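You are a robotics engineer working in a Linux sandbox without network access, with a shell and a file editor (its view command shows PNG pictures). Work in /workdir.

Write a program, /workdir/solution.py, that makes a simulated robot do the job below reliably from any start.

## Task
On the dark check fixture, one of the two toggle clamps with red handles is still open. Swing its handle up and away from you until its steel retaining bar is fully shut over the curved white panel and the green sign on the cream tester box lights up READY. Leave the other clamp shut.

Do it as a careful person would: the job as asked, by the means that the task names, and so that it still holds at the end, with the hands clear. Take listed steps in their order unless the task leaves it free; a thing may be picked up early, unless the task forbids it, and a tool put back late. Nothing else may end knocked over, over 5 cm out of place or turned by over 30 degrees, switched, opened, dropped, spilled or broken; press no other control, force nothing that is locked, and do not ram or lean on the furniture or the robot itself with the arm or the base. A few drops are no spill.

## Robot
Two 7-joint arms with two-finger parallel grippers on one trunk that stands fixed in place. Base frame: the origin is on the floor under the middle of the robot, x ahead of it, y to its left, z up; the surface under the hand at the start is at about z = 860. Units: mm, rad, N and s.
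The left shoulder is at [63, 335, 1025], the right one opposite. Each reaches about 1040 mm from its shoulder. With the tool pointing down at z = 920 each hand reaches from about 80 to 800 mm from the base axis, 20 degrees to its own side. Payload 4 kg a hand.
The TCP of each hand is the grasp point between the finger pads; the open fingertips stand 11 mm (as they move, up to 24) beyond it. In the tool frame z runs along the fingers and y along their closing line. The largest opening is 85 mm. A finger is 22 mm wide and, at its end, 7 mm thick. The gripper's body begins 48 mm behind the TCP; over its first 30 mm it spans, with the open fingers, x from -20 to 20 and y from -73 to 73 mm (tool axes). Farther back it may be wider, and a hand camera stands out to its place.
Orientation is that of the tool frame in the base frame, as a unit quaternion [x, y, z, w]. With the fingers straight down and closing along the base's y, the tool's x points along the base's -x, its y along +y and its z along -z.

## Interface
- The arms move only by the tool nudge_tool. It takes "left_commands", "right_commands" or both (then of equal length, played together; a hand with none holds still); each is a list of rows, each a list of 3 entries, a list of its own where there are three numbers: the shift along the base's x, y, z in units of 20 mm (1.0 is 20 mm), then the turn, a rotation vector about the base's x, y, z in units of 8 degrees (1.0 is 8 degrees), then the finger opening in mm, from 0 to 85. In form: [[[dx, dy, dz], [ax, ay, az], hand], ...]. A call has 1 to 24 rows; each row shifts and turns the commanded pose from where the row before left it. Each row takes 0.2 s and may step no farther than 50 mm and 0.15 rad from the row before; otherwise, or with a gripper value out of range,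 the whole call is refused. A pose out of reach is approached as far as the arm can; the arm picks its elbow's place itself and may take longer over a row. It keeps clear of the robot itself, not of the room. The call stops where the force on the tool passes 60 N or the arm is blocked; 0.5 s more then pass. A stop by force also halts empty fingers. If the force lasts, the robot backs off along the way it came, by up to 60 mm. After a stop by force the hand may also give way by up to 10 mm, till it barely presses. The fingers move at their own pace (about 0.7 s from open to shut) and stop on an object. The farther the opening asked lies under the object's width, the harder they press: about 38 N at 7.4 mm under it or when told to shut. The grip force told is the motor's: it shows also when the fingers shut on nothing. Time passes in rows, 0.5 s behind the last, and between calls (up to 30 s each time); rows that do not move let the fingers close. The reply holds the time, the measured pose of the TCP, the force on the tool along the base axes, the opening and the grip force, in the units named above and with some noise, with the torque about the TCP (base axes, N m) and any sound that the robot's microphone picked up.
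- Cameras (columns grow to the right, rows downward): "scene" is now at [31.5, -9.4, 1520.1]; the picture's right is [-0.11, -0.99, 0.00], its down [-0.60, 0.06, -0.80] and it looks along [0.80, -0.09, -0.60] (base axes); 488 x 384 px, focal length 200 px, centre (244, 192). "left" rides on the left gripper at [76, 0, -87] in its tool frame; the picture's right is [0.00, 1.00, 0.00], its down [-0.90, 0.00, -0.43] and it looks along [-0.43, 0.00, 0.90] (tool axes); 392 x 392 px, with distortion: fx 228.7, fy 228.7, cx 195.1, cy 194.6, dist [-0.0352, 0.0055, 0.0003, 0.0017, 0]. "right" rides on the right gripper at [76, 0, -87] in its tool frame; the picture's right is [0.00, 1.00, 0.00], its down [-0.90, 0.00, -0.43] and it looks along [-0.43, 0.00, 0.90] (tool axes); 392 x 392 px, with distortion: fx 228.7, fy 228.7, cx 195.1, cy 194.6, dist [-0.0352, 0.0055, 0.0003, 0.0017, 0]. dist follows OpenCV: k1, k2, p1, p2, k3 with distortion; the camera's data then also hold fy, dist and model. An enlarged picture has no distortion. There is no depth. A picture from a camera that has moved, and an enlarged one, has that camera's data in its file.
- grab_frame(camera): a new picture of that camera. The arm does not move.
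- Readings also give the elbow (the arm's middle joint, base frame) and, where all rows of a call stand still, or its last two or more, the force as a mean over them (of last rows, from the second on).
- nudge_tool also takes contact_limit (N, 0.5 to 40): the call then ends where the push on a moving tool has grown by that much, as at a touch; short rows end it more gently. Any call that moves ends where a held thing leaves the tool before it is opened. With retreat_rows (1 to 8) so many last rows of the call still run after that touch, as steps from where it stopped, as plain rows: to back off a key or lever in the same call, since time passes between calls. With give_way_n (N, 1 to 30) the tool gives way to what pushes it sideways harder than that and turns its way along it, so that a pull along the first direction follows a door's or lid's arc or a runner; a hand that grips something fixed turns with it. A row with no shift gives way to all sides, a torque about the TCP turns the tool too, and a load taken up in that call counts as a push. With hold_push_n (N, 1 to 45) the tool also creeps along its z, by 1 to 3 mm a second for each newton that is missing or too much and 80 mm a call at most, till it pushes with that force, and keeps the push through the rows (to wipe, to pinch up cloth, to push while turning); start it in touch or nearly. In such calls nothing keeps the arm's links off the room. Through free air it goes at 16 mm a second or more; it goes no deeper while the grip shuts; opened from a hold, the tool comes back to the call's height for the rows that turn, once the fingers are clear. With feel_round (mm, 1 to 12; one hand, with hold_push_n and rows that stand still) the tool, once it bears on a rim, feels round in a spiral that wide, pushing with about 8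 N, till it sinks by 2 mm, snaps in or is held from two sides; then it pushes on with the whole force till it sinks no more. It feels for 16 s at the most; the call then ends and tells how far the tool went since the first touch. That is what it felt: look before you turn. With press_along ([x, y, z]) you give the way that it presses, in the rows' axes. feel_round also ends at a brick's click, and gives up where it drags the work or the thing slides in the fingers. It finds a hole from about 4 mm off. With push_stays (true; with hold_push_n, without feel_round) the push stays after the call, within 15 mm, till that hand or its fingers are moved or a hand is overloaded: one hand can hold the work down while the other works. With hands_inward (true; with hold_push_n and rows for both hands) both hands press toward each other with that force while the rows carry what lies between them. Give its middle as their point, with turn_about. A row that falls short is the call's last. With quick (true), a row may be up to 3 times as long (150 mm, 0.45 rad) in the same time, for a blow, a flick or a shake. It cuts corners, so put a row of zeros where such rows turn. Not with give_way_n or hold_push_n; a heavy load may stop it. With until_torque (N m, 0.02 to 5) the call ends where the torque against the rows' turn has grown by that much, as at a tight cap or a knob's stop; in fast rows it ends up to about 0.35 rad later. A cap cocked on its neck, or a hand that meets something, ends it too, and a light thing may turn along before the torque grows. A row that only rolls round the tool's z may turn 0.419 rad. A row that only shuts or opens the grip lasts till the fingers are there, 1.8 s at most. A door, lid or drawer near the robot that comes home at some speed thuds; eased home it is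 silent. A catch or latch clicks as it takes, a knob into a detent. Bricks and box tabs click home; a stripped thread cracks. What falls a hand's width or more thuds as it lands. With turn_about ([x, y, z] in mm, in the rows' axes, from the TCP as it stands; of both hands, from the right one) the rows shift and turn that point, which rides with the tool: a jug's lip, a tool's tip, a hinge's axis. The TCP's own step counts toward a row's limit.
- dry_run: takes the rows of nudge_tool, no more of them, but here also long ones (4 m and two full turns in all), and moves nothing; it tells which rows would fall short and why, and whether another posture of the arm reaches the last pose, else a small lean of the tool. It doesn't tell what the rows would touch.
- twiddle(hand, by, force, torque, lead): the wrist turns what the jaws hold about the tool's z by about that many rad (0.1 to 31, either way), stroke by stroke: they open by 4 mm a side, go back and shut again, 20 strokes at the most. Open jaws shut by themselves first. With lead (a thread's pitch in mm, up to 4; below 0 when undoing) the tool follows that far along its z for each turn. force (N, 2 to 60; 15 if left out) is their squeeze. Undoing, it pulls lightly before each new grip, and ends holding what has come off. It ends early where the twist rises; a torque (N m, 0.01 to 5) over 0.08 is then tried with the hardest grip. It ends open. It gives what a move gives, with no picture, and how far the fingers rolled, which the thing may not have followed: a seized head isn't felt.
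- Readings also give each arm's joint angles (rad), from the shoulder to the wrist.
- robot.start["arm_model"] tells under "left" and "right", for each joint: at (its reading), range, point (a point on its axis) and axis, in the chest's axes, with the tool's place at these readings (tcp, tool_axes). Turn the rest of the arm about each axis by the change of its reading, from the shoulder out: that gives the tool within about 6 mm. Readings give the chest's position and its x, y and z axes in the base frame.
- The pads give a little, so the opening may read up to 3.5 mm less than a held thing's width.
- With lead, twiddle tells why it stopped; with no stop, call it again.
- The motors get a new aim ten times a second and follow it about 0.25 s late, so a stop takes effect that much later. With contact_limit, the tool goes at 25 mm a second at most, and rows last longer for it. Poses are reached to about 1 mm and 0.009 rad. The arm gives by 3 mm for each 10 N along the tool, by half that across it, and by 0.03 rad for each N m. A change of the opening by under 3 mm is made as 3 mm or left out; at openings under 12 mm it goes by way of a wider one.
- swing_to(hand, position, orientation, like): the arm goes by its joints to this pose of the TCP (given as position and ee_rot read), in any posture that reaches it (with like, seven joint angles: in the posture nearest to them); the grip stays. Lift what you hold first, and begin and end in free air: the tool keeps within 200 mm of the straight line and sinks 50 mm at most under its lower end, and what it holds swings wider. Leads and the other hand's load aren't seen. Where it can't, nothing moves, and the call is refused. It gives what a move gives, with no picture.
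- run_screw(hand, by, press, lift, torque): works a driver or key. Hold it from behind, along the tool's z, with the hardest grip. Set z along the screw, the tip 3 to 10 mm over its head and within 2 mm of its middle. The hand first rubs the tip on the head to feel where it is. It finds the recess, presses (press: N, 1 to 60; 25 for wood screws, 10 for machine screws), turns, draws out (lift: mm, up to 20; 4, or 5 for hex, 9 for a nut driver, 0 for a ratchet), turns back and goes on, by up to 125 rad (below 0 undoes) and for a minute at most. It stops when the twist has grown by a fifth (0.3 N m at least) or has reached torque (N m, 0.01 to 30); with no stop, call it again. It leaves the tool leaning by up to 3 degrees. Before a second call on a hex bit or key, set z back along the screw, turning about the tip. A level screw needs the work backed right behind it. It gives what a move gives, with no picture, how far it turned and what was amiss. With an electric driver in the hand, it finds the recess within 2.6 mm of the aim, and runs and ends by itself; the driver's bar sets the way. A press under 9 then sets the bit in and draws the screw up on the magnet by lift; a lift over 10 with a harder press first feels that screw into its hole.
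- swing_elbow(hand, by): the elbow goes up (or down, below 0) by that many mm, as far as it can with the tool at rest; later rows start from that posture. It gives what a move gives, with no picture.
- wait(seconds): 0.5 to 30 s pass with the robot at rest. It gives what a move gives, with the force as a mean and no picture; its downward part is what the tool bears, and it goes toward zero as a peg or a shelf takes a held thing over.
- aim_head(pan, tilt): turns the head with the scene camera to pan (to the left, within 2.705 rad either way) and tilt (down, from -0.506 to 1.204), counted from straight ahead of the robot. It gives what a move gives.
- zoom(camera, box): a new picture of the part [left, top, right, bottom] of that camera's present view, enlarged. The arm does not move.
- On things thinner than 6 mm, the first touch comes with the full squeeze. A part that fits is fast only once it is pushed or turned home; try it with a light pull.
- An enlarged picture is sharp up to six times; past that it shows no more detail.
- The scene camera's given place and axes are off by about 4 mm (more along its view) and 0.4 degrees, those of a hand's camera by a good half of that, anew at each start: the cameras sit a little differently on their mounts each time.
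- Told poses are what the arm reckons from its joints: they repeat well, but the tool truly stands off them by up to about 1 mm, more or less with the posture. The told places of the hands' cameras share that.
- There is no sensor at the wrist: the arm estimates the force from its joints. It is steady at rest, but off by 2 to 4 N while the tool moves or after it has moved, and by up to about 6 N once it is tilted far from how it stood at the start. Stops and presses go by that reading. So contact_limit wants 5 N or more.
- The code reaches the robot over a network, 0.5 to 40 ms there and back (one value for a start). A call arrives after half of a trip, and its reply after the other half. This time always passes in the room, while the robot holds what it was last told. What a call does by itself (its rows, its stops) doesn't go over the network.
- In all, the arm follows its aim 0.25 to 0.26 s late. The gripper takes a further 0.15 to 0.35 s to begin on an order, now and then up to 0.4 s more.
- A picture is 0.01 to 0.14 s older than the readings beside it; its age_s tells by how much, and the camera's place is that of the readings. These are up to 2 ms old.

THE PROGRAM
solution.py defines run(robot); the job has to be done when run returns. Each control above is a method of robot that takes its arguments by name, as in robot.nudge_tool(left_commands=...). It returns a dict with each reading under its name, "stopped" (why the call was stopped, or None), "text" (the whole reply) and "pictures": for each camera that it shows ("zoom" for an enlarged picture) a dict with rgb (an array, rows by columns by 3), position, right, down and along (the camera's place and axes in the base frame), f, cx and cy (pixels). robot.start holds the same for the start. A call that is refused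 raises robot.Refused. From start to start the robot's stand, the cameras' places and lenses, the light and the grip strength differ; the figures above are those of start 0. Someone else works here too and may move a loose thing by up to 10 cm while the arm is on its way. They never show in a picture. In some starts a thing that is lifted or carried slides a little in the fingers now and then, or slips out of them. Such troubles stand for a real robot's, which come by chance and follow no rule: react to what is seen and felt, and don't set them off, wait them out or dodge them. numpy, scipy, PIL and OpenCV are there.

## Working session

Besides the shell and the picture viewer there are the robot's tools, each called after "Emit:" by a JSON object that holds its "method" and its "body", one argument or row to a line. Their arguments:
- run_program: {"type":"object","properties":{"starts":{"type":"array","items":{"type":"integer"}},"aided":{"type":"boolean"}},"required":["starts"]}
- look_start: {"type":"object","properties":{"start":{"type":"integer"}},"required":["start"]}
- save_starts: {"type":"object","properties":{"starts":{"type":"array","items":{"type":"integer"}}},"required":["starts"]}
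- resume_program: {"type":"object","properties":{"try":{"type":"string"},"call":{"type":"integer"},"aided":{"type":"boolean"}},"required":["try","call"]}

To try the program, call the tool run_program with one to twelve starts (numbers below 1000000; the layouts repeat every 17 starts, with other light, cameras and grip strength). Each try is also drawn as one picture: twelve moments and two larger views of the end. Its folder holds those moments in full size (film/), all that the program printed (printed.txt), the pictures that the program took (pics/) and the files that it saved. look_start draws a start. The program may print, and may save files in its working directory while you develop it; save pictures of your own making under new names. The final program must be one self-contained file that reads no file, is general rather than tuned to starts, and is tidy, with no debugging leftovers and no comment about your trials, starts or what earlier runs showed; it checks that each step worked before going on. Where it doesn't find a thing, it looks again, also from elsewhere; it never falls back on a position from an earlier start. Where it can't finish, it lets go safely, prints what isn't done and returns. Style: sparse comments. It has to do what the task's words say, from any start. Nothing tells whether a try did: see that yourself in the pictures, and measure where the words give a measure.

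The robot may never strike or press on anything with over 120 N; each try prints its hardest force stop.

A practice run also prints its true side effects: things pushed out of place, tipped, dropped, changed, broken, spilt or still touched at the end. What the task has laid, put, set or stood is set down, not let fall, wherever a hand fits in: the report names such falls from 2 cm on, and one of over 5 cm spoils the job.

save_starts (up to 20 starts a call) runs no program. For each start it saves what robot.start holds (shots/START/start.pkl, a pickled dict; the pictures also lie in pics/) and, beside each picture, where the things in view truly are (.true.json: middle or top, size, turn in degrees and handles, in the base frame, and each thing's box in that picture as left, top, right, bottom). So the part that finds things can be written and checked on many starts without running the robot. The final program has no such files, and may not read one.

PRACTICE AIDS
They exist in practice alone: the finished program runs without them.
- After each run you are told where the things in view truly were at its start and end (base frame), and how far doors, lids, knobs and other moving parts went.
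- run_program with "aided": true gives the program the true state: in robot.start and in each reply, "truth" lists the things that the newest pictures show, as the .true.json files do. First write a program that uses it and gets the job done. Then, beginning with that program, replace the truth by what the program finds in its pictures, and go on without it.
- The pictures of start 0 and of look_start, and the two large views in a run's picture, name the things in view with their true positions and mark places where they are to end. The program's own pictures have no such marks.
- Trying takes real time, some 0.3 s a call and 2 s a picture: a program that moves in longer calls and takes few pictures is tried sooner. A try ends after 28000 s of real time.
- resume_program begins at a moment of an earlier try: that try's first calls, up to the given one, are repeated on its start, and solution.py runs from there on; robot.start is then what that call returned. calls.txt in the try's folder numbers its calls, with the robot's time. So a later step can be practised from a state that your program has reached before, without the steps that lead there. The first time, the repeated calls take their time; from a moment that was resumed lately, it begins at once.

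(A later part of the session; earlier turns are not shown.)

View /workdir/pics/m0.png

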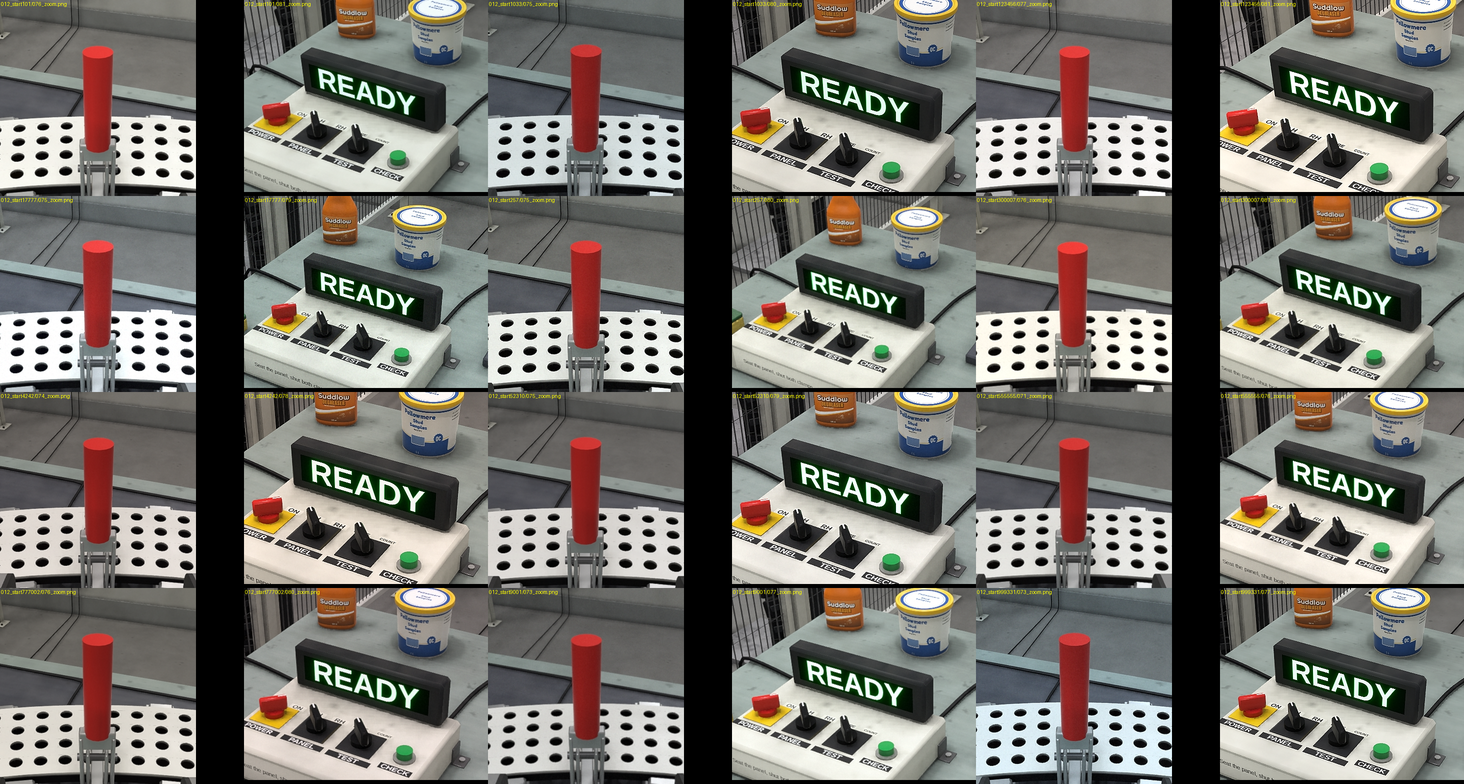

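```bash
cd /workdir && cat solution.py
```

```text
"""Shut the open toggle clamp on the check fixture and confirm READY on the tester's sign."""
from contextlib import suppress
from typing import NamedTuple

import cv2
import numpy as np
from scipy.optimize import least_squares
from scipy.spatial.transform import Rotation

UP = np.array([0.0, 0.0, 1.0])
SIDES = {"left": 1.0, "right": -1.0}
SHOULDER = np.array([63.0, 335.0, 1025.0])
WRIST_TO_TCP = 310.0
ELBOW_UP = [0.0, 0.3, 0.0, 2.0, 0.0, -0.6, 0.0]
BENCH_Z = 860.0

# Build of a clamp, in mm and degrees; a handle's lift is its angle above level.
SLEEVE_LENGTH, SLEEVE_RADIUS = 75.5, 10.0
HINGE_TO_SLEEVE = 117.5
HINGE_Z = BENCH_Z + 60.0
SHUT_LIFT = 93.0

OPEN_JAWS = 60.0
TIP_EDGE = np.array([11.0, 0.0, 24.0])  # upper edge of the shut fingertips, in the tool frame
TOUCH_RADIUS = 128.0
PUSH_PITCH, LOOK_PITCH = 7.0, 15.0
FREE_SWING_END = SHUT_LIFT - 15
PRESS_FORCES = (25.0, 32.0, 38.0, 38.0)
MAX_MISFIT = 1.8

# Places of the hand for a look at the handle: to its left, short of it, above it.
LOOKOUTS = [(-80, 150, 70), (70, 150, 70), (0, 150, 45)]
SPARE_LOOKOUTS = [(-50, 210, 130), (50, 210, 130), (0, 180, 20)]
STAND_OFFS = [(0, 230, 150), (0, 160, 150), (-100, 170, 200), (100, 170, 200)]

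ANGLES = np.linspace(0, 2 * np.pi, 36, endpoint=False)
COMPASS = np.column_stack([np.cos(ANGLES), np.sin(ANGLES)])


class Trouble(Exception):
    pass


class View(NamedTuple):
    pic: dict
    pixel: np.ndarray
    extent: np.ndarray


class Clamp(NamedTuple):
    hinge: np.ndarray
    heading: float
    lift: float

    @property
    def ahead(self):
        return level(self.heading)

    @property
    def across(self):
        return level(self.heading + 90)

    @property
    def middle(self):
        return self.point(HINGE_TO_SLEEVE)

    @property
    def shut(self):
        return abs(self.lift - SHUT_LIFT) < 3.5

    def point(self, radius, lift=None):
        lift = np.radians(self.lift if lift is None else lift)
        return self.hinge + radius * (UP * np.sin(lift) - self.ahead * np.cos(lift))

    def tangent(self, lift):
        return self.point(1, lift + 90) - self.hinge

    def rims(self, length, radius):
        ring = radius * COMPASS @ np.array([self.across, self.tangent(self.lift)])
        return np.vstack([self.point(HINGE_TO_SLEEVE + end * length) + ring for end in (-0.5, 0.5)])


def level(heading):
    return np.array([np.cos(np.radians(heading)), np.sin(np.radians(heading)), 0.0])


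def bearing(vector):
    return np.degrees(np.arctan2(vector[1], vector[0]))


def shoulder(hand):
    return SHOULDER * [1, SIDES[hand], 1]


def pointing(heading, pitch):
    """Fingers along the heading and dipped by pitch, closing level, with the camera on top."""
    z = level(heading) * np.cos(np.radians(pitch)) - UP * np.sin(np.radians(pitch))
    y = level(heading - 90)
    return Rotation.from_matrix(np.column_stack([np.cross(y, z), y, z]))


# ---- Pictures

def project(pic, points):
    rel = points - pic["position"]
    return np.stack([rel @ pic["right"], rel @ pic["down"]], -1) / (rel @ pic["along"])[..., None]


def unproject(pic, pixels):
    matrix = np.array([[pic["f"], 0, pic["cx"]], [0, pic.get("fy", pic["f"]), pic["cy"]], [0, 0, 1]])
    pixels = np.asarray(pixels, float).reshape(-1, 1, 2)
    return cv2.undistortPoints(pixels, matrix, np.array(pic.get("dist", np.zeros(5)), float))[:, 0]


def ray(pic, pixel):
    x, y = unproject(pic, pixel)[0]
    direction = pic["along"] + x * pic["right"] + y * pic["down"]
    return direction / np.linalg.norm(direction)


def at_height(pic, pixel, z):
    direction = ray(pic, pixel)
    return pic["position"] + direction * (z - pic["position"][2]) / min(direction[2], -1e-3)


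def patches(mask, min_area):
    """Pixel coordinates of each connected patch, largest first."""
    count, labels, stats, _ = cv2.connectedComponentsWithStats(mask.astype(np.uint8))
    order = sorted(range(1, count), key=lambda k: -stats[k, cv2.CC_STAT_AREA])
    return [np.argwhere(labels.T == k).astype(np.int32, order="C")
            for k in order if stats[k, cv2.CC_STAT_AREA] >= min_area]


def channels(pic):
    return cv2.split(cv2.GaussianBlur(pic["rgb"].astype(np.float32), (0, 0), 0.7))


def red_patches(pic, min_area):
    r, g, b = channels(pic)
    excess = r - np.maximum(g, b)
    mask = (excess > 30) & (excess > 0.36 * r) & (np.abs(g - b) < 0.35 * excess)
    return patches(mask, min_area)


def red_patch_at(pic, place, tolerance):
    """The red patch whose line of sight passes nearest to a place, if within the tolerance."""
    def miss(patch):
        return np.linalg.norm(np.cross(ray(pic, patch.mean(0)), place - pic["position"]))

    return min((patch for patch in red_patches(pic, 60) if miss(patch) < tolerance), key=miss, default=None)


def outline(pic):
    """The sleeve in a close-up: the picture, its middle pixel and its extent in each compass direction."""
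    found = red_patches(pic, 100)
    if not found:
        return None
    return View(pic, found[0].mean(0), (unproject(pic, found[0]) @ COMPASS.T).max(0) + 0.5 / pic["f"])


def fit_clamp(views, guess, hinge_sd, heading_sd, lift_sd):
    """The clamp whose sleeve best matches the outlines, and the mean misfit in mm."""
    prior = np.r_[guess.hinge, guess.heading, guess.lift, SLEEVE_LENGTH, SLEEVE_RADIUS]
    spread = np.r_[np.broadcast_to(hinge_sd, 3), heading_sd, lift_sd, 1.0, 0.3]

    def misfit(q):
        rims = Clamp(q[:3], q[3], q[4]).rims(q[5], q[6])
        errors = []
        for pic, _, extent in views:
            depth = (rims.mean(0) - pic["position"]) @ pic["along"]
            errors.append(((project(pic, rims) @ COMPASS.T).max(0) - extent) * depth)
        return np.concatenate(errors)

    lower = np.r_[guess.hinge - 400, guess.heading - 80, -10, 0.8 * prior[5:]]
    upper = np.r_[guess.hinge + 400, guess.heading + 80, SHUT_LIFT + 20, 1.2 * prior[5:]]
    q = least_squares(lambda q: np.r_[misfit(q), (q - prior) / spread], prior, bounds=(lower, upper),
                      loss="soft_l1", f_scale=0.7, x_scale=[5, 5, 5, 3, 3, 1, 0.3], max_nfev=100).x
    return Clamp(q[:3], q[3], q[4]), np.abs(misfit(q)).mean()


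def best_of(fits):
    return min(fits, key=lambda fit: fit[1])


def guess_clamp(view):
    """The best match to one distant outline, from several starting guesses."""
    fits = []
    for lift, turn in ((SHUT_LIFT, 0), (25, -35), (25, 0), (25, 35), (60, -35), (60, 35)):
        middle = at_height(view.pic, view.pixel, HINGE_Z + HINGE_TO_SLEEVE * np.sin(np.radians(lift)))
        guess = Clamp(np.zeros(3), bearing(middle) + turn, lift)
        fits.append(fit_clamp([view], guess._replace(hinge=middle - guess.middle), [300, 300, 15], 40, 30))
    return best_of(fits)


def green_patches(pic, min_area, gap):
    """Patches of lit green, joined across gaps of that many pixels."""
    r, g, b = (plane / max(np.median(plane), 1.0) for plane in channels(pic))
    rest = np.maximum(r, b)
    glow = ((g - rest > 0.13) & (g > 1.25 * rest)).astype(np.uint8)
    return patches(cv2.morphologyEx(glow, cv2.MORPH_CLOSE, np.ones((gap // 3 | 1, gap | 1), np.uint8)), min_area)


def signature(ink):
    rows, cols = np.nonzero(ink > 0.5 * ink.max())
    crop = ink[rows.min():rows.max() + 1, cols.min():cols.max() + 1].astype(np.float32)
    crop = cv2.GaussianBlur(cv2.resize(crop, (100, 20), interpolation=cv2.INTER_AREA), (0, 0), 1.5)
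    crop -= crop.mean()
    return crop / (np.linalg.norm(crop) + 1e-6)


def lettering(text):
    canvas = np.zeros((120, 900), np.uint8)
    return signature(cv2.putText(canvas, text, (20, 90), cv2.FONT_HERSHEY_SIMPLEX, 3, 255, 12))


def read_sign(pic):
    """Which of the tester's messages a close-up shows, or None."""
    found = green_patches(pic, 200, 21)
    if not found:
        return None
    field = cv2.fillConvexPoly(np.zeros(pic["rgb"].shape[:2], np.uint8), cv2.convexHull(found[0]), 1)
    ink = channels(pic)[1] * field
    centre, (width, height), angle = cv2.minAreaRect(cv2.findNonZero((ink > 0.6 * ink.max()).astype(np.uint8)))
    slope = (angle + (90 if width < height else 0) + 90) % 180 - 90
    ink = cv2.warpAffine(ink, cv2.getRotationMatrix2D(centre, slope, 1.0), ink.shape[::-1])
    shapes = [signature(cv2.warpAffine(ink, np.array([[1, slant, -slant * centre[1]], [0, 1, 0]]), ink.shape[::-1]))
              for slant in np.linspace(-0.9, 0.9, 19)]
    scores = {text: np.max(np.sum(shapes * lettering(text), axis=(1, 2))) for text in ("READY", "CLAMPS OPEN")}
    best = max(scores, key=scores.get)
    return best if scores[best] > 0.5 else None


# ---- Motion

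def parked(hand):
    """Fingers down, out to the hand's own side, where the arm hides nothing from the head."""
    side = SIDES[hand]
    return shoulder(hand) + [220, 160 * side, 180], pointing(180 + 70 * side, 90)


def lookout(clamp, aside, short, above):
    place = clamp.middle + clamp.across * aside - clamp.ahead * short + UP * above
    return place, pointing(clamp.heading, LOOK_PITCH)


def push_pose(clamp, lift, short=0.0):
    """The pose in which the shut fingertips bear on the handle from behind at that lift."""
    rotation = pointing(clamp.heading, PUSH_PITCH)
    touch = clamp.point(TOUCH_RADIUS, lift) - SLEEVE_RADIUS * clamp.tangent(lift)
    return touch - rotation.apply(TIP_EDGE + [0, 0, short]), rotation


class Arm:
    def __init__(self, robot, hand):
        self.robot, self.hand = robot, hand
        self.reply = robot.start
        self.aim = self.pose

    def reading(self, name):
        return np.array(self.reply[f"{self.hand}_{name}"], float)

    @property
    def pose(self):
        return self.reading("position"), Rotation.from_quat(self.reading("ee_rot"))

    def follow(self, poses, jaws, **options):
        """Pass through the poses; returns what kept the hand from the last one, or None."""
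        rows = []
        for position, rotation in poses:
            shift, turn = position - self.aim[0], (rotation * self.aim[1].inv()).as_rotvec(degrees=True)
            steps = int(max(np.linalg.norm(shift) / 35, np.linalg.norm(turn) / 7)) + 1
            rows += [[(shift / steps / 20).tolist(), (turn / steps / 8).tolist(), jaws]] * steps
            self.aim = position, rotation
        hindrance = None
        for first in range(0, len(rows), 24):
            self.reply = self.robot.nudge_tool(**{f"{self.hand}_commands": rows[first:first + 24]}, **options)
            hindrance = self.reply["stopped"]
            if hindrance:
                break
        if not hindrance and np.linalg.norm(self.pose[0] - self.aim[0]) > 20:
            hindrance = "the pose is out of reach"
        if hindrance:
            self.aim = self.pose
        return hindrance

    def move(self, pose, jaws, **options):
        """A move that ends in free air."""
        hindrance = self.follow([pose], jaws, **options)
        self.aim = self.pose
        if hindrance:
            raise Trouble(f"the {self.hand} hand did not get through: {hindrance}")

    def set_jaws(self, jaws):
        self.follow([self.aim], jaws)

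    def swing(self, pose):
        self.reply = self.robot.swing_to(hand=self.hand, position=pose[0].tolist(),
                                         orientation=pose[1].as_quat().tolist(), like=ELBOW_UP)
        self.aim = self.pose
        if self.reply["stopped"] or np.linalg.norm(self.aim[0] - pose[0]) > 20:
            raise Trouble(f"the {self.hand} arm did not come round")

    def back_off(self):
        """Release whatever the jaws hold, then draw straight back."""
        jaws = 0.0
        if self.reading("width") > 8:
            jaws = OPEN_JAWS
            self.set_jaws(jaws)
        position, rotation = self.aim
        self.follow([(position - rotation.apply([0, 0, 80]), rotation)], jaws)
        self.aim = self.pose


# ---- The job

class Job:
    def __init__(self, robot):
        self.robot = robot
        self.arms = {hand: Arm(robot, hand) for hand in SIDES}
        self.arm = None
        self.left_to_do = "the open clamp is not shut"

    def picture(self, camera):
        return self.robot.grab_frame(camera=camera)["pictures"][camera]

    def close_up(self, camera, pic, patch):
        size = np.array(pic["rgb"].shape[1::-1], float)
        low, high = patch.min(0), patch.max(0) + 1
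        half = size / 2 * np.clip(1.8 * ((high - low) / size).max(), 1 / 6, 0.9)
        centre = np.clip((low + high) / 2, half, size - half)
        box = np.rint(np.r_[centre - half, centre + half]).astype(int).tolist()
        return self.robot.zoom(camera=camera, box=box)["pictures"]["zoom"]

    def open_clamp_in_view(self, camera):
        pic = self.picture(camera)

        def within_reach(patch):
            x, y, _ = at_height(pic, patch.mean(0), HINGE_Z + HINGE_TO_SLEEVE / 2)
            return 350 < x < 1300 and abs(y) < 800

        fits = []
        for patch in [patch for patch in red_patches(pic, 4) if within_reach(patch)][:8]:
            view = outline(self.close_up(camera, pic, patch))
            if view:
                clamp, misfit = guess_clamp(view)
                if misfit < MAX_MISFIT and abs(clamp.hinge[2] - HINGE_Z) < 70 and clamp.lift < FREE_SWING_END:
                    fits.append((clamp, misfit))
        return best_of(fits)[0] if fits else None

    def find_open_clamp(self):
        for pan in (0.0, -0.45, 0.45):
            self.robot.aim_head(pan=pan, tilt=0.6)
            clamp = self.open_clamp_in_view("scene")
            if clamp:
                return clamp
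        for hand, arm in self.arms.items():
            with suppress(self.robot.Refused):
                arm.swing((shoulder(hand) + [480, -180 * SIDES[hand], 170], pointing(0, LOOK_PITCH)))
                clamp = self.open_clamp_in_view(hand)
                arm.swing(parked(hand))
            if clamp:
                return clamp
        raise Trouble("no open clamp is in sight")

    def come_round(self, clamp):
        """Swing the better placed arm in line with the handle; returns the stand-off that it took."""
        wrist = clamp.middle - clamp.ahead * WRIST_TO_TCP
        for hand in sorted(SIDES, key=lambda hand: np.linalg.norm(wrist - shoulder(hand))):
            for stand_off in STAND_OFFS:
                with suppress(self.robot.Refused):
                    self.arms[hand].swing(lookout(clamp, *stand_off))
                    self.arm = self.arms[hand]
                    return stand_off
        raise Trouble("neither arm can get to the clamp")

    def view_handle(self, clamp):
        pic = self.picture(self.arm.hand)
        patch = red_patch_at(pic, clamp.middle, 160)
        return None if patch is None else outline(self.close_up(self.arm.hand, pic, patch))

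    def measure(self, clamp, hinge_sd, heading_sd):
        """Where the handle stands now, from several sides."""
        for spots in (LOOKOUTS, SPARE_LOOKOUTS):
            views = []
            for spot in spots:
                self.arm.move(lookout(clamp, *spot), OPEN_JAWS)
                views.append(self.view_handle(clamp))
            views = [view for view in views if view]
            if len(views) >= 2:
                found, misfit = best_of(fit_clamp(views, clamp._replace(lift=lift), hinge_sd, heading_sd, 60)
                                        for lift in (25, 60, SHUT_LIFT))
                if misfit < MAX_MISFIT:
                    return found
        raise Trouble("the hand's camera cannot make out the handle")

    def centre_on_handle(self, clamp):
        """Pinch the sleeve once: that confirms it is there and gives the plane in which it swings."""
        arm = self.arm
        hold, rotation = clamp.point(TOUCH_RADIUS), pointing(clamp.heading, PUSH_PITCH)
        arm.move((hold - rotation.apply([0, 0, 70]), rotation), OPEN_JAWS)
        arm.move((hold, rotation), OPEN_JAWS, contact_limit=15)
        arm.set_jaws(0.0)
        if abs(arm.reading("width") - 2 * SLEEVE_RADIUS) > 5:
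            raise Trouble("the handle is not between the fingers")
        offset = (arm.pose[0] - clamp.hinge) @ clamp.across
        arm.back_off()
        return clamp._replace(hinge=clamp.hinge + offset * clamp.across)

    def swing_up(self, clamp):
        """Bring the shut fingertips behind the handle and carry it along its arc, short of the dead centre."""
        arm = self.arm
        start = min(clamp.lift - 8, FREE_SWING_END)
        arm.move(push_pose(clamp, start, short=55), 0.0)
        arm.set_jaws(0.0)
        arm.move(push_pose(clamp, start), 0.0, contact_limit=15)
        arc = [push_pose(clamp, lift) for lift in np.linspace(start, FREE_SWING_END, 24)]
        hindrance = arm.follow(arc, 0.0, contact_limit=20)
        if hindrance:
            raise Trouble(f"the handle did not swing freely: {hindrance}")
        above_fingers = clamp.point(TOUCH_RADIUS + 12, FREE_SWING_END)
        if clamp.lift < FREE_SWING_END - 10 and red_patch_at(self.picture(arm.hand), above_fingers, 25) is None:
            raise Trouble("the handle did not follow the fingertips")

    def press_home(self, clamp, force):
        """Push on in small steps, over the toggle's dead centre, until the handle bears on its stop."""
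        arm = self.arm
        at_rest = arm.reading("wrist_force")
        for lift in np.arange(FREE_SWING_END, SHUT_LIFT + 15, 0.75):
            hindrance = arm.follow([push_pose(clamp, lift)], 0.0)
            if hindrance:
                raise Trouble(f"the push was cut short: {hindrance}")
            push = (at_rest - arm.reading("wrist_force")) @ clamp.tangent(lift)
            if push > force:
                return
        raise Trouble("the fingertips met no stop")

    def sign(self):
        for pan in (0.5, 0.0, -0.5, 0.9):
            self.robot.aim_head(pan=pan, tilt=0.6)
            pic = self.picture("scene")
            for patch in green_patches(pic, 20, 7)[:4]:
                text = read_sign(self.close_up("scene", pic, patch))
                if text:
                    return text
        return None

    def do(self):
        for hand, arm in self.arms.items():
            arm.follow([parked(hand)], OPEN_JAWS)
        clamp = self.find_open_clamp()
        stand_off = self.come_round(clamp)
        clamp = self.measure(clamp, 100, 60)
        if clamp.shut:
            raise Trouble("the only clamp that looked open stands shut")
        for force in PRESS_FORCES:
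            try:
                centred = self.centre_on_handle(clamp)
                self.swing_up(centred)
                self.press_home(centred, force)
                clamp = clamp._replace(lift=SHUT_LIFT)
            except Trouble as trouble:
                print(f"Looking again: {trouble}.")
            self.arm.back_off()
            clamp = self.measure(clamp, 10, 0.3)
            if clamp.shut:
                self.left_to_do = "the handle stands shut, but READY is not confirmed"
                self.arm.move(lookout(clamp, *stand_off), OPEN_JAWS)
                text = self.sign()
                if text is None:
                    self.arm.swing(parked(self.arm.hand))
                    text = self.sign()
                    if text != "READY":
                        raise Trouble(f"the sign shows {text or 'nothing legible'}")
                if text == "READY":
                    return
        raise Trouble("repeated pushes did not do it")


def run(robot):
    job = Job(robot)
    try:
        job.do()
        print("Done: the clamp is shut and the sign reads READY.")
    except (Trouble, robot.Refused) as trouble:
        if job.arm:
            with suppress(robot.Refused):
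                job.arm.back_off()
        print(f"Not done: {job.left_to_do} ({trouble}).")
```

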